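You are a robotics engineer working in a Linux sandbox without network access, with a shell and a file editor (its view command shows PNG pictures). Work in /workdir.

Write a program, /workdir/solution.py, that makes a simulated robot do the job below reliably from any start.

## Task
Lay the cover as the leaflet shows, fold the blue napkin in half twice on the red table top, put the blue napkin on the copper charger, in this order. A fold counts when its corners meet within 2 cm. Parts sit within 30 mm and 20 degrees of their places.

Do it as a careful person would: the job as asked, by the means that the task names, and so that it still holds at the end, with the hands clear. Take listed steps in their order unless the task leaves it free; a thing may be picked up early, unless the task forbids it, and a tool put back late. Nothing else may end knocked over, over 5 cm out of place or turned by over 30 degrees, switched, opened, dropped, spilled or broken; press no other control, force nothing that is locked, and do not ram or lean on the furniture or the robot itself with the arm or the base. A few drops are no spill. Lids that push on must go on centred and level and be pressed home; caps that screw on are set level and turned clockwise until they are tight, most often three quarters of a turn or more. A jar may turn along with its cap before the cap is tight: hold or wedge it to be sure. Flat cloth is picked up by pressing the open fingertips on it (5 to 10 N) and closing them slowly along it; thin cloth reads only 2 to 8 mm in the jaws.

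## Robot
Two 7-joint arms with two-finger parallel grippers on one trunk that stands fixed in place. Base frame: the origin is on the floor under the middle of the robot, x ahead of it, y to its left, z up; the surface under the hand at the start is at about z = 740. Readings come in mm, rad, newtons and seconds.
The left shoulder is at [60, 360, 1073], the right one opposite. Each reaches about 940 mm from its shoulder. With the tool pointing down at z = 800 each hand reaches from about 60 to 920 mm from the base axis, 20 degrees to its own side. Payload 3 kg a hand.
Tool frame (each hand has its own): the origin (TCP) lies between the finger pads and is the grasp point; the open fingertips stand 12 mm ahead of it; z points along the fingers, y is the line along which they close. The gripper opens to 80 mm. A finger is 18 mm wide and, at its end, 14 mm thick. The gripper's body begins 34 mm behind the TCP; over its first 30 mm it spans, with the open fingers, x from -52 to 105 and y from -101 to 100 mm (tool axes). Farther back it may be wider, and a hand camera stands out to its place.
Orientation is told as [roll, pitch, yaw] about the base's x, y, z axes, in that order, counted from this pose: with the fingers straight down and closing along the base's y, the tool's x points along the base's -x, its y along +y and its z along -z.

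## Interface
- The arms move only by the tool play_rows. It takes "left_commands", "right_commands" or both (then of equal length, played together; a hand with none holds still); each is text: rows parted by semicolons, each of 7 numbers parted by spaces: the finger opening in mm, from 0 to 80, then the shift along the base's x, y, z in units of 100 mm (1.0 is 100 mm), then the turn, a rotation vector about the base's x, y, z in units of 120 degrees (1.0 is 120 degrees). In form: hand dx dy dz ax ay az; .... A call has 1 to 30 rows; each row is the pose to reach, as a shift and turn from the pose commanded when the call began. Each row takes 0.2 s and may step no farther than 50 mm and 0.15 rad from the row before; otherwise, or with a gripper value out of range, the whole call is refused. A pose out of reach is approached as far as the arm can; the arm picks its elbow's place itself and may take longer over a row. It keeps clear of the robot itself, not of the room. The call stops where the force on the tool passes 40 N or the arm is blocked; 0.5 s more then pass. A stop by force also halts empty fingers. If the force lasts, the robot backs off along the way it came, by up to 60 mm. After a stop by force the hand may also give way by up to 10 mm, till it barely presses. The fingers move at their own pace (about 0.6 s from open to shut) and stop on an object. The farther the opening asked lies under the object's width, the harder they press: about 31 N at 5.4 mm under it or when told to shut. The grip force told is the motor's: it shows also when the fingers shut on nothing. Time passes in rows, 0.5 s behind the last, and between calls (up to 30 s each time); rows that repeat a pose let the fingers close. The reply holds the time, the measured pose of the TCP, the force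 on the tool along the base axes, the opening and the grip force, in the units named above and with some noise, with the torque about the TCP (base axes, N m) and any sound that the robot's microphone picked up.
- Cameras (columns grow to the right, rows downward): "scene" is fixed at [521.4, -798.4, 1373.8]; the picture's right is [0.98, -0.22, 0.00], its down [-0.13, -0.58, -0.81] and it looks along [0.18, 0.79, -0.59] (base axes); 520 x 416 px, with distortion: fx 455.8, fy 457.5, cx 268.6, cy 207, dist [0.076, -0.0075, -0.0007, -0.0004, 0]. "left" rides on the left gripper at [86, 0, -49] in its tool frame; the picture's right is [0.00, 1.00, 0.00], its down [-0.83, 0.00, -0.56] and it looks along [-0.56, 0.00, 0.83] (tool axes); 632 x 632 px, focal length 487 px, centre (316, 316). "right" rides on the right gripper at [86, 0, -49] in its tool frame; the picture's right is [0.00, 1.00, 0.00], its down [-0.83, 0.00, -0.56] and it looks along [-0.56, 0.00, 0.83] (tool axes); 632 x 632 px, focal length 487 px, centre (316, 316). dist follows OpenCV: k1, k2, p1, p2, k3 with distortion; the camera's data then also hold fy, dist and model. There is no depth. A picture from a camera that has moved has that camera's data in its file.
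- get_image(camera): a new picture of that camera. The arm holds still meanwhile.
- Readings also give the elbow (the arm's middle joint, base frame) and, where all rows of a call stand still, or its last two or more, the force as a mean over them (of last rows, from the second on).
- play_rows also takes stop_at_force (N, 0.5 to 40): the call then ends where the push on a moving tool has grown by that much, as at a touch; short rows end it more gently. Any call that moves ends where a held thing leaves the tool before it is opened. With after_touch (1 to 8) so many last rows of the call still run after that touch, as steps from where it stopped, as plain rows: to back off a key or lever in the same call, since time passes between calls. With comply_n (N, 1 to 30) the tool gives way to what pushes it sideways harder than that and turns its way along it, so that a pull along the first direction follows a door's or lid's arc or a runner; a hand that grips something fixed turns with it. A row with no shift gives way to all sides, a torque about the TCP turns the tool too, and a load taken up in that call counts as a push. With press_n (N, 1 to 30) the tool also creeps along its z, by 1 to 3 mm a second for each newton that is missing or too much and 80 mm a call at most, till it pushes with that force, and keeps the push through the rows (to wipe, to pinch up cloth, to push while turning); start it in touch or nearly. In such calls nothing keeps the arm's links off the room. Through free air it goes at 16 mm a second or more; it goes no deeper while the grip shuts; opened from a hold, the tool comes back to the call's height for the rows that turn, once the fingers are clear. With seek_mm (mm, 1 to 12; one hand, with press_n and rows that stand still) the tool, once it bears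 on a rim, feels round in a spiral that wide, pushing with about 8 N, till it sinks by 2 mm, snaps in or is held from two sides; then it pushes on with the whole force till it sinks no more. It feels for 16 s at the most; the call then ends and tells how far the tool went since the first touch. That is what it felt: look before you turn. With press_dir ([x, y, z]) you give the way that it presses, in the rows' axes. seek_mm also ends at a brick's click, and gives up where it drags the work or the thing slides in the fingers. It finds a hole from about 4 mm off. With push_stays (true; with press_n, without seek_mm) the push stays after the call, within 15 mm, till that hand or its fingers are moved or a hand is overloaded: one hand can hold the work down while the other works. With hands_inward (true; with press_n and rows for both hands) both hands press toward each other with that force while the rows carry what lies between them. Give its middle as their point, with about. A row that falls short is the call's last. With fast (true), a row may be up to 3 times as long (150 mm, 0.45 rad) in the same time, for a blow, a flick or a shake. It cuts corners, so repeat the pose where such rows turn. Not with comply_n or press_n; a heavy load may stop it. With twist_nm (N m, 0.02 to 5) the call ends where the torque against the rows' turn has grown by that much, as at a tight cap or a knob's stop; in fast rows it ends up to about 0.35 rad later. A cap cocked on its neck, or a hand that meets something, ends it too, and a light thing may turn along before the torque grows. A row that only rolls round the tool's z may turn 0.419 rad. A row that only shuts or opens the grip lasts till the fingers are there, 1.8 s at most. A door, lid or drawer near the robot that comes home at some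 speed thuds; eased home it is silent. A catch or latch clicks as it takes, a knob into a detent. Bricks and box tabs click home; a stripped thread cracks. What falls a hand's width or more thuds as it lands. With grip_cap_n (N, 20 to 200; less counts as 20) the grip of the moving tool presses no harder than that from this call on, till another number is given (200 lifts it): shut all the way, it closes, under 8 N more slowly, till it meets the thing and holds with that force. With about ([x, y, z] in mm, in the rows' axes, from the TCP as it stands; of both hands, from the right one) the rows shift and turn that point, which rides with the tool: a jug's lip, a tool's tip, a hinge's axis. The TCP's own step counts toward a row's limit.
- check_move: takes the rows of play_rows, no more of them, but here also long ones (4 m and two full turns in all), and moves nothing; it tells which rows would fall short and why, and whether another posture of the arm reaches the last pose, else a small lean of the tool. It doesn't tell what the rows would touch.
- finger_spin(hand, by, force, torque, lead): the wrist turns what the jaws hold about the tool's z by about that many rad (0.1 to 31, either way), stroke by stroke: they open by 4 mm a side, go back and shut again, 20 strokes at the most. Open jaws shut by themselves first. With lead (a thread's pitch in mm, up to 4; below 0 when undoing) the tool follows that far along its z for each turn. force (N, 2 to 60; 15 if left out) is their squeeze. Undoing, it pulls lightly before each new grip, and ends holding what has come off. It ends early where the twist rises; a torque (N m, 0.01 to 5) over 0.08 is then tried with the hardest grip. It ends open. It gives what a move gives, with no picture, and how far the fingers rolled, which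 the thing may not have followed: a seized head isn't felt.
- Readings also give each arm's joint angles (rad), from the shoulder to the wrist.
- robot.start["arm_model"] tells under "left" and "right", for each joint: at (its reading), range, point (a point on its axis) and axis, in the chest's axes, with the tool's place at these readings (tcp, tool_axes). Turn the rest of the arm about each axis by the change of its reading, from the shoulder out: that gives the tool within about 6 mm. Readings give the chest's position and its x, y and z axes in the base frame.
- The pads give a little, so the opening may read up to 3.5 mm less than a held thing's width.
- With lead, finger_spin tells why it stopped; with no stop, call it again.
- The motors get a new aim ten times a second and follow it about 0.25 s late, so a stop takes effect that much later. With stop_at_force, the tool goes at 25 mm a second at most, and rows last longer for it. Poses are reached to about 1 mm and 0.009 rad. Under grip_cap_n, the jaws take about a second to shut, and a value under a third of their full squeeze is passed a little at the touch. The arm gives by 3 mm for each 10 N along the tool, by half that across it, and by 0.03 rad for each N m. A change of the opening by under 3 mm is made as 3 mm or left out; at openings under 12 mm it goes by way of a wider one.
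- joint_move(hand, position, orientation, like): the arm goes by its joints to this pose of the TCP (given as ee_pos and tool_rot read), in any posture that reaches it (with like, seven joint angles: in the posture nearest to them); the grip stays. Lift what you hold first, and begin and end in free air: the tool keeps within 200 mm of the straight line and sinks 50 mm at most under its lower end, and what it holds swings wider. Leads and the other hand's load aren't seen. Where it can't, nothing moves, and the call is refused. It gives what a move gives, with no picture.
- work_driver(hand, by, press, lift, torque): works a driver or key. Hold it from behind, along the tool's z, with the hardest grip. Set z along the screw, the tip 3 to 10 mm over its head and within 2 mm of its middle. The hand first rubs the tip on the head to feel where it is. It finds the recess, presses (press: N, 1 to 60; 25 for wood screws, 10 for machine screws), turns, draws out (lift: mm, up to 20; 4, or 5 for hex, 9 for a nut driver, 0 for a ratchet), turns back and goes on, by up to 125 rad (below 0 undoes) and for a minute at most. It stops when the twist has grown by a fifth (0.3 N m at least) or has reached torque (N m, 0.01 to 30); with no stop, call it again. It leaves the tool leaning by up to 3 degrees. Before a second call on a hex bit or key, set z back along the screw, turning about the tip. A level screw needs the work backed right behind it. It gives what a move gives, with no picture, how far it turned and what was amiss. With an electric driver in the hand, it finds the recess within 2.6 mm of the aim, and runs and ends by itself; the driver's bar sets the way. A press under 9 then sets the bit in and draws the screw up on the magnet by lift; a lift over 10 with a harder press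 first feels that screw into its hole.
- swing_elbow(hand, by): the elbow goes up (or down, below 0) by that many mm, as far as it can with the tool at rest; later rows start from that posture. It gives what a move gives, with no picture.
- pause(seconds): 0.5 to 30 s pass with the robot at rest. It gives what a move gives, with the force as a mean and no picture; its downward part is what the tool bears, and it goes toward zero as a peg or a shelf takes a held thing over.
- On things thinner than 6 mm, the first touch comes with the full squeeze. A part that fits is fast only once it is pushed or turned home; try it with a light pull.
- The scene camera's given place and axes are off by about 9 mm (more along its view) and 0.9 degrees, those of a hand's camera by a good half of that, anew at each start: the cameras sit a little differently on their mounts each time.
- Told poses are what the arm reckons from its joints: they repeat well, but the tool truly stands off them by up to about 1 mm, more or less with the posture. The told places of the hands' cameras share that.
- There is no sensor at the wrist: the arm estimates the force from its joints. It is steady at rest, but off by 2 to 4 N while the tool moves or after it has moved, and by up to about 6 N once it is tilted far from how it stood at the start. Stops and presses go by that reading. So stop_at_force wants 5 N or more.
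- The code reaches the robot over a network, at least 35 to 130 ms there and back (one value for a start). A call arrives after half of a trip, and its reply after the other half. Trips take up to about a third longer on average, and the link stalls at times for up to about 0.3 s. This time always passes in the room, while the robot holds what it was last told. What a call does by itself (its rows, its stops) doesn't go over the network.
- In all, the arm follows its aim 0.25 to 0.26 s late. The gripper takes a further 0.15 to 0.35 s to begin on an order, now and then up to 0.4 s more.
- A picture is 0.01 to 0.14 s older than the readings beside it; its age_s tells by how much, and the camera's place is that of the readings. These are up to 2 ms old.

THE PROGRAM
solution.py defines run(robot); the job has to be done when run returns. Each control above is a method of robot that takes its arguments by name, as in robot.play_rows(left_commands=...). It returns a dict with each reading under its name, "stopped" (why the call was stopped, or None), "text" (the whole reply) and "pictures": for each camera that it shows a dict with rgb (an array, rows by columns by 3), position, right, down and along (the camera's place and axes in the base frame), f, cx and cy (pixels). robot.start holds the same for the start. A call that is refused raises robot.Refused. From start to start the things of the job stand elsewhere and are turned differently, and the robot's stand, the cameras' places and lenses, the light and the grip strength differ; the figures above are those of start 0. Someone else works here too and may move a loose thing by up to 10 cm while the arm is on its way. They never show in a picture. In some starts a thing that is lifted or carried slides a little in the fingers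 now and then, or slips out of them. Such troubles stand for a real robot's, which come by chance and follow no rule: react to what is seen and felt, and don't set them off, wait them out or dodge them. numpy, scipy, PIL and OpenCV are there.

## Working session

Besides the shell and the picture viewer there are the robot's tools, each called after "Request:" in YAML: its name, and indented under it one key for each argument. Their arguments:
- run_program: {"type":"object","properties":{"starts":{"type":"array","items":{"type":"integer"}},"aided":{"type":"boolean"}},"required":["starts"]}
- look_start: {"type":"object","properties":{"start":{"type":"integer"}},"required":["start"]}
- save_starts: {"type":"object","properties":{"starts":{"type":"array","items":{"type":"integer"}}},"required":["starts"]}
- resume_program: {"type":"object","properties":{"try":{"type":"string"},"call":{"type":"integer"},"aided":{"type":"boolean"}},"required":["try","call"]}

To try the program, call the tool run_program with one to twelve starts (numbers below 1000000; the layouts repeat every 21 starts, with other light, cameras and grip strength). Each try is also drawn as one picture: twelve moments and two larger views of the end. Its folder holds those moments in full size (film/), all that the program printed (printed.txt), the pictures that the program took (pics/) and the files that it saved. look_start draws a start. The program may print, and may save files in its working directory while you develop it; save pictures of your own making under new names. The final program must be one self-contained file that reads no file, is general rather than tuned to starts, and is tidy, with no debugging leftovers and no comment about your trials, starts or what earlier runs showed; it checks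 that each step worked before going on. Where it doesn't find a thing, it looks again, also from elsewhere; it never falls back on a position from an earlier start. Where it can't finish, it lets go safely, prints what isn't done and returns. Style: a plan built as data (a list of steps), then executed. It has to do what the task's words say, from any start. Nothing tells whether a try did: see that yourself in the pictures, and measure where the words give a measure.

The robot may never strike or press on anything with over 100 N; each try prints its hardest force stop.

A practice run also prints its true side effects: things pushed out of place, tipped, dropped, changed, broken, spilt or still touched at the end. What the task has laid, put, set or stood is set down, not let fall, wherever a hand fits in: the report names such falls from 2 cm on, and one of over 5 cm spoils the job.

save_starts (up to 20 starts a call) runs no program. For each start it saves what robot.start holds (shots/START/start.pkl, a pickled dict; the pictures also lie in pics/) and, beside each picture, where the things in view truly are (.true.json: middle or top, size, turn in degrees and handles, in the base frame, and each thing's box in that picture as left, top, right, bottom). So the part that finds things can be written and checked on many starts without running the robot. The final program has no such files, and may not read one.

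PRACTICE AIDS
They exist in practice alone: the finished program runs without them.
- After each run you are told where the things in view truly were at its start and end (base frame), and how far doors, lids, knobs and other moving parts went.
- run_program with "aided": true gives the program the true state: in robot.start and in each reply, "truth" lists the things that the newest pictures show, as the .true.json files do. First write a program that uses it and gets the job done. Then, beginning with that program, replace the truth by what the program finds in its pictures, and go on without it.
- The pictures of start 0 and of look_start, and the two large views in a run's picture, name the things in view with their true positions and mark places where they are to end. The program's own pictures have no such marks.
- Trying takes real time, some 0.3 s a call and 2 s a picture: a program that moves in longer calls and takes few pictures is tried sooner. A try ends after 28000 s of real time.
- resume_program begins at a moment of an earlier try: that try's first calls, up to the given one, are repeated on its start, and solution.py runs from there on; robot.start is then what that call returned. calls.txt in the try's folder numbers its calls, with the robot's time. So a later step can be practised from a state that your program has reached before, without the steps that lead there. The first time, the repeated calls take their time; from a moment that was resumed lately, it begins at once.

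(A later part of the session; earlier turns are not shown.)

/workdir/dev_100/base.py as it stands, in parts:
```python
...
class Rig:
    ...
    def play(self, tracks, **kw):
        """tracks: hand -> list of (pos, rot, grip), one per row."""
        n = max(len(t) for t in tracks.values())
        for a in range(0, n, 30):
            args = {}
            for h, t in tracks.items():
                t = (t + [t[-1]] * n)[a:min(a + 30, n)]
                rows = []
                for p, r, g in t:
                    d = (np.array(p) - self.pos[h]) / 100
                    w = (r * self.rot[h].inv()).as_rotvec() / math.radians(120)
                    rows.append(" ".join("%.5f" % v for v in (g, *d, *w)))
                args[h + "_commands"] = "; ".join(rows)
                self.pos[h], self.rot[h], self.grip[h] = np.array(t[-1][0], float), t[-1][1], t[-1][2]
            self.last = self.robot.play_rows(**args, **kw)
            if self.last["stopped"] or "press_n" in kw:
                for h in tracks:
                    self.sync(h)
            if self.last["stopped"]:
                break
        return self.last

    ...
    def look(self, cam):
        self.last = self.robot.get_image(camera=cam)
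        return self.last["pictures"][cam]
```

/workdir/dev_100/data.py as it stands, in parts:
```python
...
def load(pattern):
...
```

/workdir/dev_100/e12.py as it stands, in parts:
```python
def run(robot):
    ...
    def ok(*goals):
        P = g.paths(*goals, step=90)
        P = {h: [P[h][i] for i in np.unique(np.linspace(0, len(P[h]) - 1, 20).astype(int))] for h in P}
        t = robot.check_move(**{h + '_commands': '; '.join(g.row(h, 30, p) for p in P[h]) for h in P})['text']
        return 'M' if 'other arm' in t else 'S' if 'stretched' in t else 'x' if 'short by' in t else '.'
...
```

View /workdir/tmp/a.png

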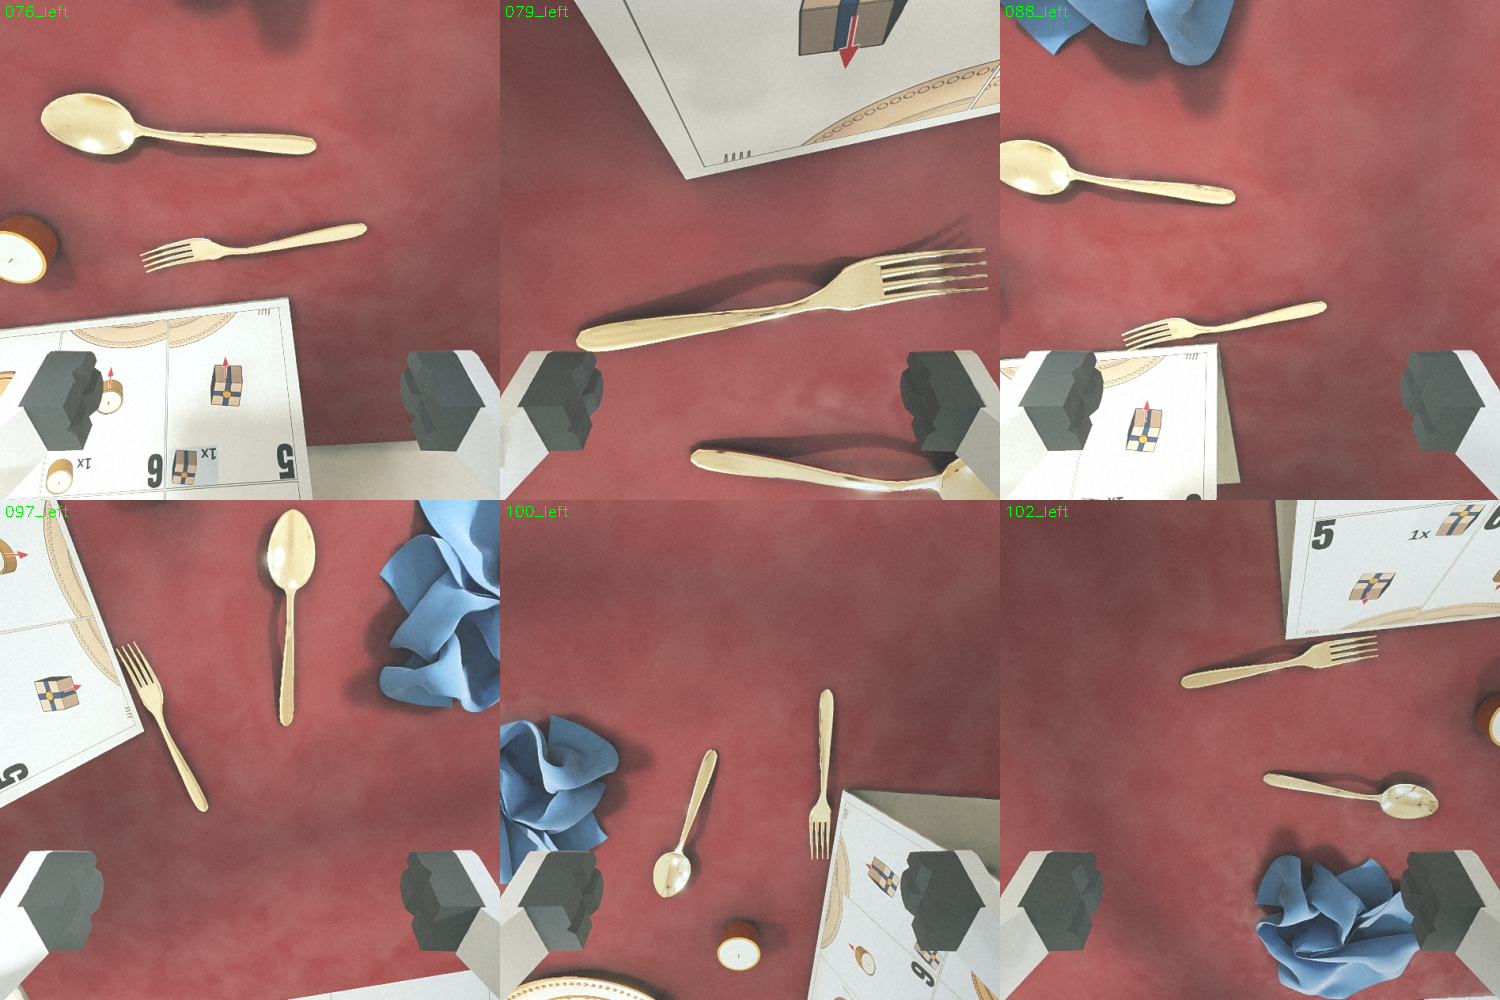

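```bash
cd /workdir; sed -n '/^class Hands/,$p' dev/p8_napkin.py | head -c 29000
```

```text
class Hands:
    """Ways to move, take and let go of cloth. Poses are told by where the shut fingertips are."""

    def __init__(self, place):
        self.place, self.arms, self.table = place, place.arms, place.table
        self.empty, self.one_layer = {}, 1.7        # what the jaws read on nothing and on plain cloth

    def tip(self, hand, at, z, yaw, lean=0.0, opening=0.0, splay=0.0):
        """With an opening, it is the lower finger whose tip is there. The hand tilts toward its camera by the
        splay, and otherwise only near the end of its reach."""
        poses = []
        for pitch in sorted([-splay, *range(-24, 31, 2)], key=lambda pitch: abs(pitch + splay)):
            p = unwound(hand, pose(self.table.base(at), z, yaw + self.table.ahead, pitch, SIDE[hand] * lean))
            p[:3] += tool_axes(p) @ (0.0, SIDE[hand] * opening / 2, -TIP)
            poses.append(p)
        return min(poses, key=lambda p: max(stretch(hand, p), ARM_REACH - 2))

    def pair(self, points, z, lean=0.0, opening=0.0, wider=0.0):
        """Both hands on the line through two points, cameras outward; with a lean they point ahead of it."""
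        across, splay = bearing(points[0] - points[1]), splay_for(points) + wider
        return {hand: self.tip(hand, at, z, across + turn, lean, opening, splay)
                for hand, at, turn in zip(HANDS, points, (180, 0))}

    def where(self, hand):
        return self.table.local(carried(np.array([0.0, 0.0, TIP]), self.arms.aim[hand])[:2])

    def points(self):
        return np.array([self.where(hand) for hand in HANDS])

    def shifted(self, shift, dz, hands=HANDS):
        move = np.array([*(self.table.base(shift) - self.table.base((0, 0))), dz, 0, 0, 0])
        return {hand: self.arms.aim[hand] + move for hand in hands}

    def go(self, *goals, step=30.0, opening=None, **options):
        paths = self.arms.paths(*goals, step=step)
        stopped = self.arms.play(paths, None if opening is None else dict.fromkeys(paths, opening), **options)
        if stopped:
            raise Trouble("the hands did not get there (%s)" % stopped)

    def stay(self, hands, openings, **options):
        self.arms.play({hand: [self.arms.aim[hand]] * len(openings) for hand in hands},
                       dict.fromkeys(hands, openings), **options)

    def gather(self, points, z, opening):
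        """Brings the empty hands side by side over two points."""
        goal = self.pair(points, z)
        if not all(self.arms.arrived(hand, goal[hand], 100.0) for hand in HANDS):
            wide = abreast(points.mean(axis=0) + (0, 40), max(length(points[0] - points[1]) + 80, 320),
                           bearing(points[0] - points[1]))
            self.rise(TRAVEL_Z)
            self.go({hand: within_reach(hand, p) for hand, p in self.pair(wide, max(z, TRAVEL_Z)).items()},
                    step=45.0, opening=opening)
        self.go(goal, opening=opening)

    def zero(self):
        """Notes what the jaws read when they shut on nothing."""
        if not self.empty:
            self.stay(HANDS, [0.0] * 3)
            self.empty = {hand: self.arms.width(hand) for hand in HANDS}

    def holds(self, hand, thickness=0.55):
        return self.arms.opening[hand] == 0 and self.arms.width(hand) > self.empty.get(hand, 0.5) + thickness

    def check_hold(self, hands=HANDS):
        for hand in hands:
            if not self.holds(hand):
                raise Trouble("the napkin is not in the %s hand" % hand)

    def carry(self, *goals, step=25.0):
        self.go(*goals, step=step)
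        self.check_hold(goals[-1])

    def drag(self, start, *goals):
        """Presses shut fingertips on the cloth and draws it along."""
        self.go(start, step=20.0, opening=0.0)
        self.stay(start, [0.0] * 3, press_n=6.0)
        self.go(*({h: at_height(p, self.arms.aim[h][2]) for h, p in goal.items()} for goal in goals),
                step=10.0, press_n=6.0)
        self.go(self.shifted((0, 0), 50, start))

    def on_cloth(self, hand, hold):
        return self.tip(hand, hold.at, TABLE_Z + 5 + self.table.charger_height(self.table.base(hold.at)), hold.yaw)

    def first_hold(self, hand, holds):
        """The first of these holds that the hand can take, turned as little as may be; or None."""
        heights = self.table.heights(8.0, cloth_height=0.0)
        for hold, swing in itertools.product(holds, (0, -20, 20, -40, 40, -60, 60)):
            hold = Hold(hold.at, hold.yaw + swing)
            p = self.on_cloth(hand, hold)
            if hold.at[0] > 26 and reachable(hand, p) and hand_fits(heights, p, 46.0):
                return hold
        return None

    def take(self, hand, holds):
        """Pinches the cloth at the first of these holds, and at the next ones if it does not come."""
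        for first, opening in enumerate((40, 52, 46)):
            hold = self.first_hold(hand, holds[first:] + holds[:first])
            if hold and self.pinch(hand, hold, opening):
                return
        raise Trouble("the %s hand did not get hold of the napkin" % hand)

    def pinch(self, hand, hold, opening):
        """Gathers the cloth between two fingertips and lifts it a little; returns whether it came firmly."""
        p = self.on_cloth(hand, hold)
        self.place.go(hand, *self.place.way_to(hand, raised(p, 45)), opening=opening)
        self.arms.move(hand, p, step=5.0, stop_at_force=12.0)
        self.stay([hand], [opening] * 4, press_n=7.0)
        self.stay([hand], [*np.arange(opening - 10, 10, -10), 0.0], press_n=7.0)
        if self.holds(hand, FIRM):
            self.arms.move(hand, raised(p, 45))
            if self.holds(hand, FIRM):
                return True
            self.arms.move(hand, raised(p, 4), step=15.0)
        self.stay([hand], [opening + 10] * 3)
        self.arms.move(hand, raised(p, 45))
        return False

    def tauten(self):
        """Moves the hands apart till the held edge pulls at them, and eases it again; returns their distance."""
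        points = self.points()
        across = heading(bearing(points[0] - points[1]))

        def widen(mm):
            self.arms.play({hand: [self.shifted(SIDE[hand] * mm / 2 * across, 0)[hand]] * 3 for hand in HANDS})
            self.check_hold()
            return (self.arms.force("right") - self.arms.force("left"))[:2] @ across / 2

        widen(-10)
        slack = widen(4)
        while length(np.subtract(*self.points())) < 1.42 * NAPKIN:
            if widen(4) > slack + 3.0:
                widen(-6)
                return length(np.subtract(*self.points()))
        raise Trouble("the napkin's edge does not come taut")

    def scoop(self, points, layers):
        """Takes an end that overhangs the table by its faces, at two points of its rim: the lower fingers rise
        under it and stay there. If they miss a layer or bend one over, they let go again; returns whether they hold."""
        if points[:, 0].max() > -8:
            raise Trouble("the napkin's end does not stand out over the table's edge")
        splay = min(splay_for(points), 14.5)

        def stance(inward, up, opening=80.0):
            return {hand: self.tip(hand, (min(end + inward, -clearance + 2 * (up > 0)), side), TABLE_Z + up,
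                                   -90 * SIDE[hand], SCOOP_LEAN, opening, splay)
                    for hand, (end, side) in zip(HANDS, points)}

        for clearance in (4.0, 6.5, 9.0):
            self.go(stance(-2, 35), opening=80.0)
            way = [stance(*at) for at in ((-4, -10), (-2, -26), (6, -26), (6, -12), (8, -2), (40, 8))]
            if not self.arms.play(self.arms.paths(*way, step=8.0), stop_at_force=15.0):
                break
            self.go(self.shifted((-25, 0), -5))
        else:
            raise Trouble("the fingers do not get under the napkin's end")
        openings = [*np.arange(74.0, 11, -6), 0.0]
        closing = [stance(40, 8, max(opening, 4.0)) for opening in openings]
        self.arms.play({hand: [goal[hand] for goal in closing] for hand in HANDS}, dict.fromkeys(HANDS, openings))
        widths = np.array([self.arms.width(hand) for hand in HANDS])
        if layers == 1:
            self.one_layer = np.minimum(widths, 1.9)
        least, most = np.array(LAYERS[layers]).T + self.one_layer
        if all(map(self.holds, HANDS)) and (least <= widths).all() and (widths <= most).all():
            return True
        self.arms.play({hand: [goal[hand] for goal in closing[::-1]] for hand in HANDS}, dict.fromkeys(HANDS, openings[::-1]))
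        self.go(self.shifted((-45, 0), -8), self.shifted((-45, 0), 60), step=10.0)
        return False

    def rise(self, z, hands=HANDS, step=45.0):
        """Goes up to that height, and inward where the reach ends."""
        here = self.arms.aim
        goal = {hand: within_reach(hand, at_height(here[hand], max(here[hand][2], z))) for hand in hands}
        self.arms.play(self.arms.paths(goal, step=step))

    def let_go(self, away, hands=HANDS):
        """Opens and leaves in that direction, which lays the held end flat."""
        self.stay(hands, [22.0] * 2)
        self.arms.play(self.arms.paths(self.shifted(30 * heading(away), 25, hands), step=12.0))
        self.rise(TRAVEL_Z, hands, step=15.0)

    def open_wide(self, away):
        """Opens, so that the held end falls flat in that direction, makes room for it, and rises."""
        self.go(self.shifted((0, 0), 0), opening=20.0)
        self.go(self.shifted((0, 0), 4), opening=64.0)
        self.arms.play(self.arms.paths(self.shifted(12 * heading(away), 2), step=6.0))
        self.rise(TRAVEL_Z, step=12.0)

    def hang(self, gap, *stances, step=25.0):
        """Carries an edge that is held at two points that far apart through stances: depth, height and lean."""
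        side = LANE + max(HALF, gap / 2 + 30)
        self.carry(*(self.pair(abreast((depth, side), gap), z, lean) for depth, z, lean in stances), step=step)

    def draw_up(self, gap):
        """Draws the hanging napkin up over the table's edge, which smooths it, till it lies on the top."""
        self.hang(gap, (-40, 1065, 0), (-40, 890, 0), (20, 820, 0), (160, 808, 0))
        self.hang(gap, (287, 808, 28), (305, 779, 28), step=18.0)

    def put_down(self):
        """Lays whatever cloth is held on the free part of the table, and takes the hands off it."""
        holders = [hand for hand in HANDS if self.holds(hand)]
        if any(self.arms.aim[hand][2] > TABLE_Z + 70 or min(self.where(hand) - (60, LANE)) < 0 for hand in holders):
            with contextlib.suppress(Trouble):
                self.place.rest(*(hand for hand in HANDS if hand not in holders))
                self.rise(1065 if len(holders) == 2 else HANG_Z - 60, holders, step=25.0)
                if len(holders) == 2:
                    self.draw_up(length(np.subtract(*self.points())))
                else:
                    self.carry(*({holders[0]: self.pair(abreast((depth, LANE + 130), 1.0), z)[holders[0]]}
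                                 for depth, z in ((60, HANG_Z - 60), (110, 890), (230, 780))))
            if not all(map(self.holds, holders)):
                return self.put_down()
        if holders:
            self.let_go(0, holders)
        self.rise(TRAVEL_Z)


# ---------------------------------------------------------------- spreading, folding and serving the napkin

TRAIL = 52.0            # the napkin is trailed in this direction, from the one point to the other
TAIL, HEAD = np.array([-10.0, LANE + 14]) + np.outer((0, 490), heading(TRAIL))
OVERHANG = 18.0         # so far an end stands out over the table's edge to be taken by its faces
# A hanging end brushes the table sideways, so that it trails: way to the left, its height if it hung free, lean.
TOUCHING_DOWN = ((-45, 13, 0), (0, 1, 4), (40, -8, 8), (80, -28, 11), (120, -56, 12), (108, -73, 0))
# The fingertips' way onto the charger: ahead of and left of its middle, height over its well, lean.
SERVING = ((-30, 100, 190, 24), (88, 3, 190, 32), (88, 3, 148, 32), (48, 3, 130, 32),
           (-7, 3, 80, 30), (-42, 3, 35, 27), (-54, 3, 19, 24))


class Napkin:
    def __init__(self, place):
        self.place, self.arms, self.table = place, place.arms, place.table
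        self.hands = Hands(place)
        self.middle = np.array([130.0, LANE + HALF])
        self.untouched = True
        self.hem_tries = 0          # how often in a row it has been spread by a hem
        self.open_side = None       # the way in which four loose edges of the folded napkin face

    def release(self):
        self.hands.put_down()
        self.place.withdraw()

    def shape(self, hand, z=CLOTH_Z):
        return Shape(self.place.view(hand), self.table, z)

    def look(self, hand="left", z=CLOTH_Z):
        """The whole napkin, looked for all over the table if it is not where it was."""
        elsewhere = sorted((self.table.local(self.table.from_charger(*point)) for point in SEARCH),
                           key=lambda at: length(at - self.middle))
        for at in [self.middle, *elsewhere]:
            for distance in (500, 540, 600):
                view = self.place.look_at(self.table.base(at + (45, 0)), distance, hand, pitches=(22, 12, 0, -12))
                try:
                    shape = view and Shape(view, self.table, z)
                except Trouble:
                    break
                if shape:
                    at = self.middle = shape.middle
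                    if shape.real.all():
                        self.table.note_cloth(shape.outline)
                        return shape
        raise Trouble("the napkin is not to be seen")

    def expect(self, depth, width, hand="left", z=CLOTH_Z):
        sheet = self.look(hand, z).sheet()
        if not has_size(sheet, depth, width):
            raise Undone("the napkin measures %.0f by %.0f mm, not %.0f by %.0f" % (sheet.depth, sheet.width, depth, width))
        if depth == width and not corners_meet(sheet):
            raise Undone("the napkin's top layers do not lie flat")
        return sheet

    def expect_open(self):
        sheet = self.look().sheet()
        if not lies_open(sheet):
            raise Undone("the napkin does not lie open")
        return sheet

    def glance(self, hand, at, yaw, distance, pitches=(22, 12, 0, -12, -22)):
        """The napkin round that point, while the other hand stays where it is."""
        target = with_z(self.table.base(at), CLOTH_Z)
        for swing, pitch in itertools.product((0, -25, 25), pitches):
            p = unwound(hand, viewpoint(target, distance, yaw + swing + self.table.ahead, pitch))
            if reachable(hand, p):
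                self.arms.move(hand, *self.place.way_to(hand, p), opening=80.0)
                return self.shape(hand)
        raise Trouble("the %s hand does not reach the napkin" % hand)

    def corners_near(self, hand, at, yaw):
        """A close view's corners, the one nearest that point first."""
        corners = self.glance(hand, at, yaw, 230, (10, 0, -12, -22)).corners()
        return sorted(corners, key=lambda corner: length(corner.at - at))

    def take_corner(self, hand, corner, way):
        """Pinches up the hem that leaves a corner on its left (way 1) or right (-1), as seen from outside."""
        for opening, from_hem, from_side in PINCHES:
            seen = self.corners_near(hand, corner.at, corner.inward + 30 * way)
            if not seen or length(seen[0].at - corner.at) > 65:
                break
            corner = seen[0]
            hem, side = corner.inward + 45 * way, corner.inward - 45 * way
            hold = self.hands.first_hold(hand, [Hold(corner.at + from_hem * heading(side) + from_side * heading(hem), hem)])
            if hold and self.hands.pinch(hand, hold, opening):
                return
        raise Trouble("the %s hand did not get the napkin's corner" % hand)

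    def draw_out(self, corner, other):
        """Pulls a corner that peeps from the heap into the open, away from the other one."""
        outward = bearing(0.7 * heading(bearing(corner.at - other.at)) - heading(corner.inward))
        start, end = corner.at + 13 * heading(corner.inward), corner.at + 95 * heading(outward)
        p = self.hands.tip("left", start, TABLE_Z + 4, corner.inward)
        self.place.travel("left", raised(p, 45), 0.0)
        self.hands.drag({"left": p}, {"left": self.hands.tip("left", end, TABLE_Z, outward + 180)})
        return Corner(end + 12 * heading(outward), outward + 180, *corner[2:])

    def take_corners(self, shape):
        """Takes a heap by two corners that show side by side; returns whether there were such."""
        corners = self.corners_near("left", shape.middle + (60, -50), 200)
        second = min(filter(is_clean, corners), key=lambda c: c.shading, default=None)
        first = second and min((c for c in corners if length(c.at - second.at) > 45 and 10 < wrap(c.inward - second.inward) < 135),
                               key=lambda c: length(c.at - second.at), default=None)
        if first is None:
            return False
        self.take_corner("left", first if is_clean(first) else self.draw_out(first, second), 1)
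        self.hands.carry({"left": self.hands.tip("left", second.at + (65, 215), TABLE_Z + 48, 250)})
        self.take_corner("right", second, -1)
        return True

    def take_hem(self, shape):
        """Takes the napkin by the longest stretch of hem that lies open; returns whether there was one."""
        options = []
        for corner, end, inward in shape.hems():
            ends = sorted([corner.at, end], key=lambda at: -at @ heading(75))
            holds = []
            for hand, near, far in zip(HANDS, ends, ends[::-1]):
                along = bearing(far - near)
                holds.append(self.hands.first_hold(hand, [Hold(near + 28 * heading(inward) + way * heading(along), along)
                                                          for way in (18, 40, 70, 100)]))
            if all(holds) and length(holds[0].at - holds[1].at) > 180:
                options.append((length(holds[0].at - holds[1].at) - 0.1 * sum(ends)[0] - 300 * corner.shading, holds))
        if options:
            self.place.rest("right")
            for hand, hold in zip(HANDS, max(options, key=lambda option: option[0])[1]):
                self.hands.take(hand, [hold])
        return bool(options)

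    def trail(self, options):
        """The left hand takes the napkin at the first place that it can, lets it hang, and trails it across
        the table, so that a corner comes last; returns its shape then."""
        hands = self.hands
        options = ([Hold(at, wrap(yaw + 65, 180) - 65) for at, yaw in holds] for holds in options)
        self.place.rest("right")
        hands.take("left", next((holds for holds in options if hands.first_hold("left", holds)), []))
        hands.rise(HANG_Z + TIP, ["left"], step=25.0)
        hands.carry(*({"left": hands.tip("left", at, z, TRAIL + 180)}
                      for at, z in ((TAIL, HANG_Z), (TAIL, HANG_Z - 70), (HEAD, TABLE_Z + 48))))
        return self.glance("right", TAIL + 150 * heading(TRAIL), 30, 400)

    def take_askew(self, shape):
        """Takes the napkin by a corner and by a point off that corner's diagonal. First it is trailed
        by its last tail till no fold shortens it."""
        for _ in range(5):
            shape = self.trail(shape.holds_behind(tip) for tip in shape.tips(HEAD))
            self.hands.let_go(TRAIL, ["left"])
            tail = shape.tips(HEAD)[0]
            if length(tail - HEAD) > 345:
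                shape = self.trail([shape.holds_beside(tail, HEAD)])
                return self.hands.take("right", shape.holds_behind(shape.tips(HEAD)[0]))
        raise Trouble("the napkin does not unfold")

    def take_lowest(self):
        """The left hand changes to the corner that hung lowest, which is a neighbour of the right hand's."""
        held = self.hands.points()
        self.hands.let_go(0, ["left"])
        corners = self.glance("left", held.mean(axis=0) - (160, 0), 0, 430).corners()
        corners = [c for c in corners if 240 < length(c.at - held[1]) < 340 and c.at[0] < 150]
        if not corners:
            raise Trouble("no corner of the napkin lies free")
        self.take_corner("left", min(corners, key=lambda c: c.at[0]), -1)

    def lay_out(self):
        """Hangs the napkin between the hands, pulls the held edge straight, and lays it on the table."""
        hands = self.hands
        hands.carry({hand: within_reach(hand, p) for hand, p in hands.shifted((0, 0), 100).items()})
        hands.hang(length(np.subtract(*hands.points())), (100, 1065, 0))
        hands.draw_up(hands.tauten() - 14)
        self.middle = np.array([10 + HALF, LANE + HALF])

    def spread(self):
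        """Lays the napkin out by two corners side by side, however it has to get at them."""
        self.hands.zero()
        shape = self.look()
        if lies_open(shape.sheet()):
            return
        flat = shape.area > 0.56 * NAPKIN ** 2 and self.hem_tries < 2
        untouched, self.untouched, self.hem_tries = self.untouched, False, self.hem_tries + 1 if flat else 0
        if not (flat and self.take_hem(shape) or untouched and self.take_corners(shape)):
            self.take_askew(shape)
            self.lay_out()
            self.take_lowest()
        self.lay_out()
        self.hands.let_go(0)
        self.expect_open()

    def near_corners(self, expected):
        """A close look at the near end's corners, from over them."""
        self.hands.gather(abreast(expected.mean(axis=0) + (5, 0), length(expected[0] - expected[1]) - 30),
                          TABLE_Z + 130, 80.0)
        return np.array([self.shape(hand).end_corner(at, 0, 90 * SIDE[hand]) for hand, at in zip(HANDS, expected)])

    def drag_end(self, corners, shifts):
        """Draws the napkin along by two fingertips on its near end, each by its own way inward."""
        hands, across = self.hands, bearing(corners[0] - corners[1])
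        start = corners + np.outer((-22, 22), heading(across)) + 48 * heading(across - 90)
        hands.gather(start, TABLE_Z + 50, 0.0)
        hands.drag(hands.pair(start, TABLE_Z + 5), hands.pair(start + np.outer(shifts, (1, 0)), TABLE_Z))

    def drag_out(self, corners, within):
        """Draws the napkin's near end over the table's edge; returns its corners.
        A corner that droops looks shorter than it is."""
        for attempt in range(4):
            shifts = -OVERHANG - corners[:, 0]
            if np.abs(shifts).max() < within + attempt:
                return corners
            shifts[np.abs(shifts) < within / 2] = 0.0
            self.drag_end(corners, shifts)
            corners = self.near_corners(corners + np.outer(shifts, (1, 0)))
        raise Trouble("the napkin's end does not follow the fingers")

    def lift_end(self, corners, insets, layers, *rise):
        """Takes the near end close to its corners and lifts it; returns how far it reaches into each hand.
        If its layers part, it is drawn back onto the table and out again."""
        hands = self.hands
        for _ in range(3):
            corners = self.drag_out(corners, 9.0 if layers == 1 else 5.0)
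            if hands.scoop(corners - np.outer(np.multiply(insets, (1, -1)), (0, 1)), layers):
                break
            self.drag_end(corners, 14 - corners[:, 0])
            corners = self.near_corners(corners * (0, 1) + (8, 0))
        else:
            raise Undone("the layers of the napkin's end do not lie flat in the fingers")
        line = hands.points() * (0, 1)
        hands.carry(*(hands.pair(line + (depth, 0), height, lean) for depth, height, lean in rise), step=20.0)
        for hand in HANDS:
            self.arms.raise_elbow(hand)
        return np.maximum(-corners[:, 0], OVERHANG - 3)

    def free_corners(self, end, ahead, across, width):
        """The corners of the end that lies on the table while the hands hold up the other."""
        shapes, free = [self.shape(hand) for hand in HANDS], []
        for order, at, outward in zip((shapes, shapes[::-1]), abreast(end, width, across), (across, across + 180)):
            for shape in order:
                with contextlib.suppress(Trouble):
                    corner = shape.end_corner(at, ahead, outward)
                    if shape.ends_at(corner, outward):
                        free.append(corner)
                        break
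        if len(free) < 2 or abs(length(free[0] - free[1]) - width) > 22:
            raise Trouble("the napkin's free end does not lie flat")
        return np.array(free)

    def fold_over(self, free, ahead, gap, landing, path, aside):
        """Lays the held end on the free one, each hand its own way short of it.
        The path tells distances from there, heights and leans."""
        hands, forward = self.hands, heading(ahead)
        goal = free + np.outer(landing, forward)
        across = bearing(goal[0] - goal[1])
        way, end = np.sign(wrap(across - ahead)), goal.mean(axis=0) + aside * heading(across)
        hands.carry(*(hands.pair(abreast(end + distance * forward, gap, across), TABLE_Z + up, way * lean)
                      for distance, up, lean in path), step=12.0)
        self.middle = free.mean(axis=0) + HALF / 2 * forward

    def first_fold(self):
        """Lifts the napkin by one edge, lays its lower half crosswise, with one side over the table's edge,
        and the upper half back on it. The upper half lies a little askew, as the second fold will draw it back."""
        hands, lane = self.hands, max(LANE + 30, self.table.local((0, 90))[1])
        depth, high = HALF - 10, TABLE_Z + NAPKIN + 8
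        held = self.lift_end(self.expect_open().corners[:2], (28, 28), 1, (15, 790, 20), (25, 860, 6), (80, high, 0))
        gap, hang = hands.tauten(), NAPKIN - held.mean()
        hands.carry(*(hands.pair(abreast((depth, lane + left), gap, across), high)
                      for left, across in ((80, 60), (30, 30), (-45, 0))))
        hands.carry(*(hands.pair(abreast((depth, lane + left), gap, 0), TABLE_Z + hang + up, -lean)
                      for left, up, lean in TOUCHING_DOWN), step=15.0)
        free = self.free_corners((depth, lane), 90, 0, NAPKIN)
        self.fold_over(free, 90, gap, held + (4, -2), ((153, hang - 143, 15), (158, hang - 184, 15), (0, 19, 28)), 2)
        hands.let_go(-90)
        self.expect(NAPKIN, HALF)

    def second_fold(self):
        """Draws the napkin toward the table's edge by its near end, and lays that end on the far one."""
        hands, insets, sheet = self.hands, (25, 17), self.expect(NAPKIN, HALF)
        held = self.lift_end(self.near_corners(sheet.corners[:2]), insets, 2, (5, 790, 20), (5, 850, 6), (-20, 915, 0))
        if len(sheet.creases) >= 100:
            raise Trouble("the napkin's top layer has to hang itself out first")
        line, back, far = hands.points() * (0, 1), -20.0, HALF + 14
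        for _ in range(3):
            hands.carry(hands.pair(line + (30, 0), 905, 15), step=15.0)
            free = self.free_corners((far + 10, line[:, 1].mean()), 180, 90, HALF)
            if free[:, 0].mean() < far + 8:
                break
            back -= free[:, 0].mean() - far
            hands.carry(hands.pair(line + (back, 0), 915, 0), step=15.0)
        gap = length(line[0] - line[1])
        self.fold_over(free, 180, gap, held + 11, ((110, 135, 5), (40, 75, 12), (0, 19, 15)),
                       insets[1] + 1 + (gap - length(free[0] - free[1])) / 2)
        hands.open_wide(0)
        self.open_side = -90.0
        self.expect(HALF, HALF)

    def turn_round(self):
        """Turns the folded napkin till its open side faces the table's edge, in two stages to spare the wrists."""
        for _ in range(5):
            sheet = self.expect(HALF, HALF)
            self.open_side += wrap(sheet.turn - self.open_side, 90)
            remaining = wrap(180 - self.open_side)
            if abs(remaining) < 9:
                return
            self.turn_by(sheet, np.clip(remaining, -56, 56))
        raise Trouble("the folded napkin does not turn with the fingers")

    def turn_by(self, sheet, turn):
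        """Shuts the napkin in between the four open fingers, and turns it with them."""
        hands, middle = self.hands, sheet.corners.mean(axis=0)
        across = 90 - turn / 2 + wrap(sheet.turn - 90 + turn / 2, 90)
        span = np.ptp(sheet.corners @ heading(across))
        goal = np.array([HALF / 2 + 30, max(LANE + 108, self.table.local((0, 170))[1])])

        def cage(share, room, z):
            line = across + share * (turn + 4 * np.sign(turn))
            points = abreast(middle + share * (goal - middle), span + 16 + 2 * room, line)
            points += abreast((0, 0), 30, line + 90 * np.sign(turn))
            return {hand: hands.tip(hand, at, z, line + half) for hand, at, half in zip(HANDS, points, (180, 0))}

        hands.gather(abreast(middle, span + 45, across), T
```

```bash
cd /workdir; grep -n "^class \|^def " dev/p8_napkin.py; sed -n '/def turn_round/,$p' dev/p8_napkin.py; grep -n -i "stop\|block" runs/100_start21006/calls.txt runs/100_start21010/calls.txt | head
```

```text
14:class Undone(Trouble):
18:def abreast(middle, gap, across=90.0):
23:def splay_for(points):
29:class Hands:
257:class Napkin:
    def turn_round(self):
        """Turns the folded napkin till its open side faces the table's edge, in two stages to spare the wrists."""
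        for _ in range(5):
            sheet = self.expect(HALF, HALF)
            self.open_side += wrap(sheet.turn - self.open_side, 90)
            remaining = wrap(180 - self.open_side)
            if abs(remaining) < 9:
                return
            self.turn_by(sheet, np.clip(remaining, -56, 56))
        raise Trouble("the folded napkin does not turn with the fingers")

    def turn_by(self, sheet, turn):
        """Shuts the napkin in between the four open fingers, and turns it with them."""
        hands, middle = self.hands, sheet.corners.mean(axis=0)
        across = 90 - turn / 2 + wrap(sheet.turn - 90 + turn / 2, 90)
        span = np.ptp(sheet.corners @ heading(across))
        goal = np.array([HALF / 2 + 30, max(LANE + 108, self.table.local((0, 170))[1])])

        def cage(share, room, z):
            line = across + share * (turn + 4 * np.sign(turn))
            points = abreast(middle + share * (goal - middle), span + 16 + 2 * room, line)
            points += abreast((0, 0), 30, line + 90 * np.sign(turn))
            return {hand: hands.tip(hand, at, z, line + half) for hand, at, half in zip(HANDS, points, (180, 0))}

        hands.gather(abreast(middle, span + 45, across), TABLE_Z + 70, 80.0)
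        hands.go(cage(0, 13, TABLE_Z + 40), cage(0, 13, TABLE_Z + 9), step=12.0)
        hands.go(cage(0, 13, TABLE_Z + 1), step=2.0)
        self.open_side, self.middle = self.open_side + turn / 2, goal
        hands.go(*(cage(share, 2, TABLE_Z + 1) for share in np.linspace(0, 1, 28)), step=8.0)
        self.open_side += turn / 2
        hands.go(cage(1, 12, TABLE_Z + 1), cage(1, 12, TABLE_Z + 90), step=15.0)
        hands.go(hands.pair(abreast(goal, 300), TRAVEL_Z), step=45.0)

    def serve(self):
        """Takes all four layers by the open side, and draws the napkin into the middle of the charger."""
        self.place.withdraw()
        self.place.review()
        hands, insets, middle = self.hands, (24, 17), self.table.local(self.table.charger)
        self.lift_end(self.expect(HALF, HALF).corners[:2], insets, 4, (15, 790, 20), (25, 860, 6), (80, 935, 0))
        gap = length(np.subtract(*hands.points()))
        # A loop to the left unwinds the left shoulder, where it would else bring that elbow against the other arm.
        loop = [hands.pair(abreast(self.table.local(xy), gap), 935) for xy in ((530, 290), (650, 245))]
        for (turn, wider), lead in itertools.product(((-5, 5), (-11, 5), (0, 7), (-17, 7), (-8, 0)), ([], loop)):
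            goals = [hands.pair(abreast(middle + ahead * heading(turn) + (0, aside), gap, 90 + turn),
                                CHARGER_WELL_Z + up, lean, wider=wider if up > 30 else 0.4 * wider)
                     for ahead, aside, up, lean in SERVING]
            if self.arms.can_play(self.arms.paths(*lead, *goals)):
                stopped = (self.arms.play(self.arms.paths(*lead, *goals[:2], step=20.0))
                           or self.arms.play(self.arms.paths(*goals[2:], step=12.0)))
                hands.check_hold()
                if not stopped:
                    break
                hands.rise(CHARGER_WELL_Z + 200, step=20.0)
        else:
            raise Trouble("the arms find no way to the charger")
        hands.open_wide(180)
        self.middle = middle
        if length(self.expect(HALF, HALF, "right", CHARGER_WELL_Z + 6).corners.mean(axis=0) - middle) > 25:
            raise Undone("the napkin does not lie in the middle of the charger")
```

```bash
cd /workdir; ls runs/100_start21006 runs/100_start21006/film; grep -h "STOP.*40 N" runs/09[2-6]_*/log.txt | cut -c1-420; grep -l "STOP.*40 N" runs/09[2-6]_*/log.txt; echo; grep -H "STOP.*blocked" runs/09[2-6]_*/log.txt | cut -c1-440; tail -75 runs/100_start21010/calls.txt | tr '\n' ';' | sed 's/ s / /g;s/play_rows/P/g;s/get_image/I/g;s/check_move/C/g'; echo; tail -100 runs/100_start21006/calls.txt | tr '\n' ';' | sed 's/ s / /g;s/play_rows/P/g;s/get_image/I/g;s/check_move/C/g'
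```

```text
runs/100_start21006:
calls.txt
film
film.png
pics
printed.txt
solution.py

runs/100_start21006/film:
00_0s.png
01_24s.png
02_64s.png
03_88s.png
04_120s.png
05_183s.png
06_236s.png
07_328s.png
08_419s.png
09_523s.png
10_723s.png
11_777s.png
   STOP 338.9 stopped in row 1 (right hand): the force on the tool passed its limit at 40 N (the readings are from after the stop); the commanded pose is now the measured one [] {'right': ([514, -21, 782, 0, 0, 60], [515, -21, 782, 0, 0, 60], [305, -302, 1281])}
   STOP 562.2 stopped in row 3 (right hand): the force on the tool passed its limit at 40 N (the readings are from after the stop); the commanded pose is now the measured one [] {'left': ([570, 279, 753, 0, 0, -92], [654, 204, 753, 0, 0, -152], [300, 443, 1278]), 'right': ([535, 84, 753, 0, 0, 88], [473, 141, 753, 0, 0, 28], [310, -216, 1227])}
runs/094_start9002/log.txt
runs/094_start9010/log.txt

runs/094_start9004/log.txt:   STOP 659.2 stopped in row 3 (left hand): the arm was blocked (arm near the other arm); the commanded pose is now the measured one [] {'left': ([638, -15, 946, 25, -25, -98], [732, -102, 944, 32, -27, -90], [170, 156, 1303]), 'right': ([624, -150, 944, -25, -25, 82], [731, -236, 944, -32, -27, 90], [216, -338, 1359])}
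runs/095_start9008/log.txt:   STOP 659.4 stopped in row 7 (left hand): the arm was blocked (arm near the other arm); the commanded pose is now the measured one [] {'left': ([574, 270, 754, 0, 0, -96], [654, 205, 753, 0, 0, -150], [279, 258, 1293]), 'right': ([525, 86, 754, 0, 0, 84], [475, 137, 753, 0, 0, 30], [309, -219, 1230])}
runs/096_start9015/log.txt:   STOP 674.0 stopped in row 22 (left hand): the arm was blocked (arm near the other arm); the commanded pose is now the measured one [] {'left': ([603, -98, 785, 26, -21, -95], [597, -97, 774, 24, -18, -95], [271, 161, 1223]), 'right': ([592, -227, 784, -26, -20, 85], [585, -226, 774, -24, -18, 85], [311, -389, 1280])}
269 573.3 P;270 575.4 P;271 577.4 P;272 578.8 P;273 586.9 P;274 588.9 P;275 591.2 P;276 594.6 P;277 598.0 P;278 598.3 I;279 599.2 P;280 603.3 P;281 604.7 P;282 606.5 P;283 608.0 P;284 614.4 P;285 616.4 P;286 617.5 P;287 621.0 P;288 624.5 P;289 624.6 I;290 626.9 P;291 628.7 joint_move;292 631.1 P;293 631.2 I;294 636.6 P;295 638.9 P;296 639.0 I;297 639.9 P;298 644.0 P;299 646.6 P;300 647.7 P;301 648.9 P;302 650.7 P;303 651.8 P;304 653.7 P;305 653.8 I;306 654.0 I;307 657.4 P;308 663.7 P;309 666.5 P;310 667.2 P;311 668.6 P;312 670.5 P;313 674.7 P;314 677.7 joint_move;315 681.9 P;316 684.2 joint_move;317 686.6 P;318 686.7 I;319 691.9 P;320 694.9 P;321 694.9 I;322 700.5 P;323 705.4 P;324 708.4 P;325 712.1 P;326 713.9 swing_elbow;327 715.5 swing_elbow;328 715.6 C;329 720.7 P;330 725.8 P;331 727.0 P;332 728.4 P;333 729.6 P;334 731.9 P;335 736.5 P;336 740.9 P;337 741.0 I;338 742.1 P;339 742.2 I;340 747.6 P;341 750.6 P;342 750.7 I;343 755.8 P;
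288 574.1 P;289 574.9 P;290 576.0 P;291 577.1 P;292 577.2 I;293 577.4 I;294 579.6 P;295 584.5 P;296 587.5 P;297 590.3 P;298 591.4 swing_elbow;299 592.5 swing_elbow;300 593.9 P;301 594.0 I;302 594.1 I;303 595.8 P;304 597.5 P;305 597.6 I;306 597.8 I;307 601.9 P;308 603.0 P;309 604.5 P;310 605.6 P;311 608.0 P;312 611.8 P;313 616.0 P;314 616.0 I;315 617.0 P;316 617.0 I;317 617.9 P;318 621.8 P;319 623.9 P;320 625.9 P;321 627.2 P;322 630.1 P;323 631.5 P;324 634.6 P;325 636.9 joint_move;326 640.2 P;327 643.2 P;328 643.3 I;329 644.9 P;330 648.1 P;331 649.4 P;332 651.2 P;333 652.6 P;334 660.0 P;335 661.9 P;336 664.2 P;337 667.5 P;338 670.9 P;339 671.0 I;340 671.9 P;341 675.6 P;342 677.1 P;343 678.9 P;344 680.3 P;345 686.7 P;346 688.7 P;347 689.6 P;348 693.7 P;349 697.1 P;350 697.1 I;351 699.5 P;352 701.3 joint_move;353 704.5 P;354 704.5 I;355 709.7 P;356 712.7 P;357 712.7 I;358 714.4 P;359 718.3 P;360 720.8 P;361 722.0 P;362 723.1 P;363 724.9 P;364 725.9 P;365 727.0 P;366 727.1 I;367 727.3 I;368 729.7 P;369 734.7 P;370 737.6 P;371 740.8 P;372 741.6 swing_elbow;373 743.0 swing_elbow;374 743.1 C;375 749.6 P;376 754.5 P;377 755.7 P;378 757.1 P;379 758.3 P;380 760.6 P;381 765.0 P;382 767.2 joint_move;383 771.9 P;384 772.0 I;385 772.9 P;386 773.0 I;387 777.4 P;
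```

```bash
cd /workdir; grep -B7 -A14 "stopped in row 3" runs/094_start9010/q.txt | cut -c1-220; echo; grep -B5 -A1 "stopped in row 7" runs/095_start9008/q.txt | cut -c1-220; echo; for r in runs/096_start*; do grep -B1 -E "753, 0, 0, -15[0-9]\]" $r/q.txt | head -2 | cut -c1-200; done; python3 - <<'E'
import pickle
s=pickle.load(open('/workdir/shots/%s/start.pkl'%sorted(__import__('os').listdir('/workdir/shots'))[0],'rb'))
print([j['range'] for j in s['arm_model']['right']['joints']] if 'joints' in s['arm_model']['right'] else s['arm_model']['right'])
E
```

```text
268 547 ([556, 188, 1152, 0, 22, -11], [1.3, 0.3, -1.2, 1.6, 0.3, 1.8, -0.1]) ([430, -430, 1050, 0, 0, 0], [-0.3, -0.5, 0.1, 2.6, 0.1, 1.0, -0.2]) 
270 548 ([554, 190, 1151, 0, 22, -11], [1.3, 0.3, -1.2, 1.6, 0.3, 1.8, -0.1]) ([430, -430, 1050, 0, 0, 0], [-0.3, -0.5, 0.1, 2.6, 0.1, 1.0, -0.2]) 
272 549 ([554, 191, 1152, 0, 22, -11], [1.3, 0.3, -1.2, 1.6, 0.3, 1.8, -0.1]) ([430, -430, 1050, 0, 0, 0], [-0.3, -0.5, 0.1, 2.6, 0.1, 1.0, -0.2]) 
273 553 ([556, 382, 892, 0, 0, -92], [1.0, 0.3, -1.0, 2.4, 0.4, 0.6, -1.9]) ([548, 61, 892, 0, 0, 88], [0.3, 0.6, 0.5, 1.8, -0.3, 0.8, -0.6]) 
274 555 ([555, 289, 822, 0, 0, -92], [0.9, 0.5, -0.7, 2.4, 0.6, 0.5, -1.9]) ([550, 76, 821, 0, 0, 88], [0.4, 0.7, 0.4, 1.8, -0.4, 0.7, -0.6]) 
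275 557 ([570, 286, 761, 0, 0, -92], [0.8, 0.6, -0.6, 2.2, 0.8, 0.5, -2.0]) ([534, 78, 761, 0, 0, 88], [0.4, 0.8, 0.4, 1.8, -0.4, 0.6, -0.5]) 
276 559 ([570, 286, 753, 0, 0, -92], [0.8, 0.7, -0.5, 2.2, 0.8, 0.5, -2.0]) ([534, 77, 753, 0, 0, 88], [0.4, 0.8, 0.3, 1.8, -0.4, 0.6, -0.5]) 
277 562 ([570, 279, 753, 0, 0, -92], [-0.5, 0.7, 0.6, 2.2, -0.8, 0.5, -0.9]) ([535, 84, 753, 0, 0, 88], [0.4, 0.8, 0.3, 1.7, -0.4, 0.6, -0.5]) stopped in row 3 (right hand):
278 564 ([571, 279, 881, 0, 0, -92], [-0.8, 0.4, 0.9, 2.3, -0.5, 0.6, -1.1]) ([536, 85, 881, 0, 0, 88], [0.4, 0.6, 0.4, 1.8, -0.3, 0.8, -0.6]) 
279 567 ([431, 430, 1051, 0, 0, 0], [-1.0, -0.7, 0.7, 2.6, 0.5, 1.1, -0.6]) ([536, 85, 880, 0, 0, 88], [0.4, 0.6, 0.4, 1.8, -0.3, 0.8, -0.6]) 
280 570 ([430, 430, 1050, 0, 0, 0], [-0.1, -0.5, -0.1, 2.6, -0.1, 1.0, -0.1]) ([536, 85, 880, 0, 0, 88], [0.4, 0.6, 0.4, 1.8, -0.3, 0.8, -0.6]) 
281 574 ([430, 430, 1050, 0, 0, 0], [-0.1, -0.5, -0.1, 2.6, -0.1, 1.0, -0.1]) ([430, -429, 1050, 0, 0, 0], [-0.2, -0.5, 0.1, 2.6, 0.0, 1.0, -0.2]) 
282 576 ([565, 180, 1151, 0, 22, -11], [0.2, 0.2, 0.2, 1.6, 0.0, 1.8, 0.2]) ([431, -430, 1050, 0, 0, 0], [-0.2, -0.5, 0.1, 2.6, 0.0, 1.0, -0.2]) 
284 577 ([565, 181, 1151, 0, 22, -11], [0.2, 0.2, 0.2, 1.6, 0.0, 1.8, 0.2]) ([431, -429, 1050, 0, 0, 0], [-0.2, -0.5, 0.1, 2.6, 0.0, 1.0, -0.2]) 
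285 581 ([556, 382, 891, 0, 0, -92], [-0.1, 0.1, 0.0, 2.4, -0.0, 0.6, -1.6]) ([547, 63, 892, 0, 0, 88], [0.3, 0.6, 0.4, 1.8, -0.3, 0.8, -0.6]) 
286 583 ([554, 288, 822, 0, 0, -92], [0.0, 0.3, 0.1, 2.4, -0.1, 0.4, -1.4]) ([548, 77, 823, 0, 0, 88], [0.4, 0.7, 0.4, 1.8, -0.4, 0.7, -0.6]) 
287 585 ([569, 287, 761, 0, 0, -92], [0.1, 0.5, 0.1, 2.3, -0.1, 0.3, -1.4]) ([534, 77, 762, 0, 0, 88], [0.4, 0.8, 0.3, 1.8, -0.4, 0.6, -0.5]) 
288 587 ([569, 286, 753, 0, 0, -92], [0.1, 0.5, 0.1, 2.3, -0.1, 0.3, -1.4]) ([534, 77, 754, 0, 0, 88], [0.4, 0.8, 0.3, 1.8, -0.4, 0.6, -0.5]) 
289 594 ([653, 203, 753, 0, 0, -151], [-0.5, 1.0, 0.8, 1.9, -1.0, 0.8, -1.8]) ([474, 141, 753, 0, 0, 28], [0.7, 0.8, 0.2, 1.8, -0.2, 0.6, 0.5]) 
290 596 ([662, 208, 842, 0, 0, -152], [-0.6, 0.8, 0.9, 1.9, -0.8, 0.9, -1.9]) ([465, 136, 842, 0, 0, 28], [0.7, 0.6, 0.2, 1.9, -0.2, 0.7, 0.5]) 
291 599 ([563, 322, 892, 0, 0, -90], [-1.0, 0.3, 1.0, 2.4, -0.5, 0.7, -1.2]) ([565, 22, 893, 0, 0, 90], [0.3, 0.5, 0.4, 1.9, -0.2, 0.8, -0.8]) 
292 602 ([563, 322, 892, 0, 0, -90], [-1.0, 0.3, 1.0, 2.4, -0.5, 0.7, -1.2]) ([430, -431, 1051, 0, 0, 0], [-0.2, -0.5, 0.0, 2.6, 0.0, 1.0, -0.2]) 

79 647 ([550, 187, 1151, 0, 22, -12], [-1.6, -0.5, 1.6, 1.6, 0.5, 1.8, -0.2]) ([431, -430, 1051, 0, 0, 0], [-0.4, -0.5, 0.2, 2.6, 0.1, 1.0, -0.3]) 
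80 651 ([547, 377, 892, 0, 0, -90], [-2.1, -0.3, 2.1, 2.4, 0.4, 0.6, -1.9]) ([549, 56, 893, 0, 0, 90], [0.2, 0.6, 0.5, 1.8, -0.4, 0.8, -0.6]) 
81 654 ([548, 284, 822, 0, 0, -90], [-2.1, -0.5, 2.4, 2.4, 0.7, 0.5, -1.9]) ([548, 71, 823, 0, 0, 90], [0.3, 0.7, 0.4, 1.8, -0.4, 0.7, -0.6]) 
82 655 ([563, 283, 761, 0, 0, -90], [-2.3, -0.6, 2.5, 2.3, 0.9, 0.5, -2.0]) ([533, 73, 762, 0, 0, 90], [0.4, 0.8, 0.4, 1.8, -0.5, 0.6, -0.5]) 
83 657 ([563, 283, 753, 0, 0, -90], [-2.2, -0.7, 2.5, 2.2, 0.9, 0.5, -2.1]) ([534, 73, 753, 0, 0, 90], [0.4, 0.8, 0.4, 1.8, -0.5, 0.6, -0.5]) 
84 659 ([574, 270, 754, 0, 0, -96], [-2.6, -0.6, 2.8, 2.3, 0.5, 0.4, -1.8]) ([525, 86, 754, 0, 0, 84], [0.4, 0.8, 0.4, 1.8, -0.5, 0.6, -0.4]) stopped in row 7 (left hand): 
85 661 ([575, 270, 879, 0, 0, -96], [-2.2, -0.3, 2.4, 2.3, 0.4, 0.6, -1.8]) ([526, 85, 880, 0, 0, 84], [0.3, 0.6, 0.5, 1.8, -0.4, 0.8, -0.5]) 

292 580 ([573, 282, 754, 0, 0, -92], [0.8, 0.7, -0.5, 2.2, 0.8, 0.5, -2.0]) ([535, 74, 753, 0, 0, 87], [0.4, 0.8, 0.3, 1.8, -0.4, 0.6, -0.5]) 
293 589 ([655, 203, 753, 0, 0, -152], [-0.5, 1.0, 0.8, 1.8, -1.0, 0.8, -1.8]) ([474, 141, 753, 0, 0, 28], [0.7, 0.8, 0.2, 1.8, -0.2, 0.6, 0.5]) 
327 652 ([565, 281, 753, 0, 0, -90], [0.8, 0.6, -0.5, 2.3, 0.8, 0.4, -2.0]) ([538, 72, 754, 0, 0, 90], [0.4, 0.8, 0.4, 1.8, -0.5, 0.6, -0.6]) 
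328 660 ([651, 203, 753, 0, 0, -150], [-0.4, 0.9, 0.7, 1.9, -0.9, 0.7, -1.8]) ([475, 136, 754, 0, 0, 30], [0.7, 0.8, 0.2, 1.8, -0.2, 0.6, 0.5]) 
313 661 ([567, 379, 754, 0, 0, -93], [-0.3, 0.5, 0.2, 2.3, -0.4, 0.3, -1.4]) ([525, 171, 754, 0, 0, 87], [0.6, 1.0, 0.4, 1.5, -0.4, 0.8, -0.4]) 
314 669 ([655, 294, 753, 0, 0, -153], [-0.9, 1.2, 1.1, 1.9, -1.3, 1.0, -1.8]) ([473, 235, 754, 0, 0, 27], [0.8, 1.0, 0.2, 1.4, -0.2, 0.8, 0.6]) 
295 603 ([570, 293, 753, 0, 0, -91], [0.8, 0.7, -0.5, 2.2, 0.8, 0.4, -2.0]) ([533, 83, 753, 0, 0, 89], [0.4, 0.8, 0.4, 1.8, -0.5, 0.6, -0.5]) 
296 611 ([655, 202, 753, 0, 0, -151], [-0.4, 0.9, 0.7, 1.9, -0.9, 0.7, -1.8]) ([474, 137, 753, 0, 0, 29], [0.7, 0.8, 0.2, 1.8, -0.3, 0.6, 0.5]) 
287 593 ([562, 282, 753, 0, 0, -91], [0.8, 0.6, -0.6, 2.3, 0.8, 0.4, -2.0]) ([529, 72, 753, 0, 0, 89], [0.4, 0.8, 0.4, 1.8, -0.5, 0.6, -0.5]) 
288 601 ([654, 204, 753, 0, 0, -151], [-0.4, 0.9, 0.7, 1.9, -0.9, 0.7, -1.8]) ([474, 138, 753, 0, 0, 29], [0.7, 0.8, 0.2, 1.8, -0.2, 0.6, 0.5]) 
281 605 ([570, 378, 754, 0, 0, -92], [-0.3, 0.5, 0.2, 2.3, -0.3, 0.3, -1.4]) ([532, 168, 753, 0, 0, 89], [0.4, 1.0, 0.5, 1.4, -0.6, 0.8, -0.4]) 
282 612 ([655, 295, 753, 0, 0, -152], [-0.8, 1.1, 1.0, 1.9, -1.2, 0.9, -1.8]) ([474, 231, 752, 0, 0, 29], [0.7, 1.0, 0.4, 1.4, -0.4, 0.8, 0.7]) 
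{'at': [0.22253, -0.01763, 0.07086, 2.30331, 0.00297, 0.85731, 0.28746], 'range': [[-2.86234, 2.86234], [-1.72788, 1.72788], [-2.86234, 2.86234], [0.10472, 3.03687], [-2.86234, 2.86234], [-0.57596, 3.12414], [-3.64774, 2.07694]], 'point': [[60.0, -360.0, 0.0], [60.0, -360.0, 0.0], [54.6, -361.2, 316.0], [133.5, -337.4, 317.4], [462.9, -238.1, 127.9], [462.9, -238.1, 127.9], [547.1, -212.7, 20.8]], 'axis': [[0.0, 0.0, 1.0], [-0.2207, 0.9753, 0.0], [-0.0172, -0.0039, 0.9998], [-0.2892, 0.9573, -0.0012], [0.7231, 0.2176, -0.6556], [-0.2874, 0.9578, 0.001], [-0.0016, 0.0005, -1.0]], 'slides': [False, False, False, False, False, False, False], 'tcp': [546.9, -212.7, -79.2], 'tool_axes': [[-1.0, -0.004, 0.0016], [-0.004, 1.0, 0.0005], [-0.0016, 0.0005, -1.0]]}
```

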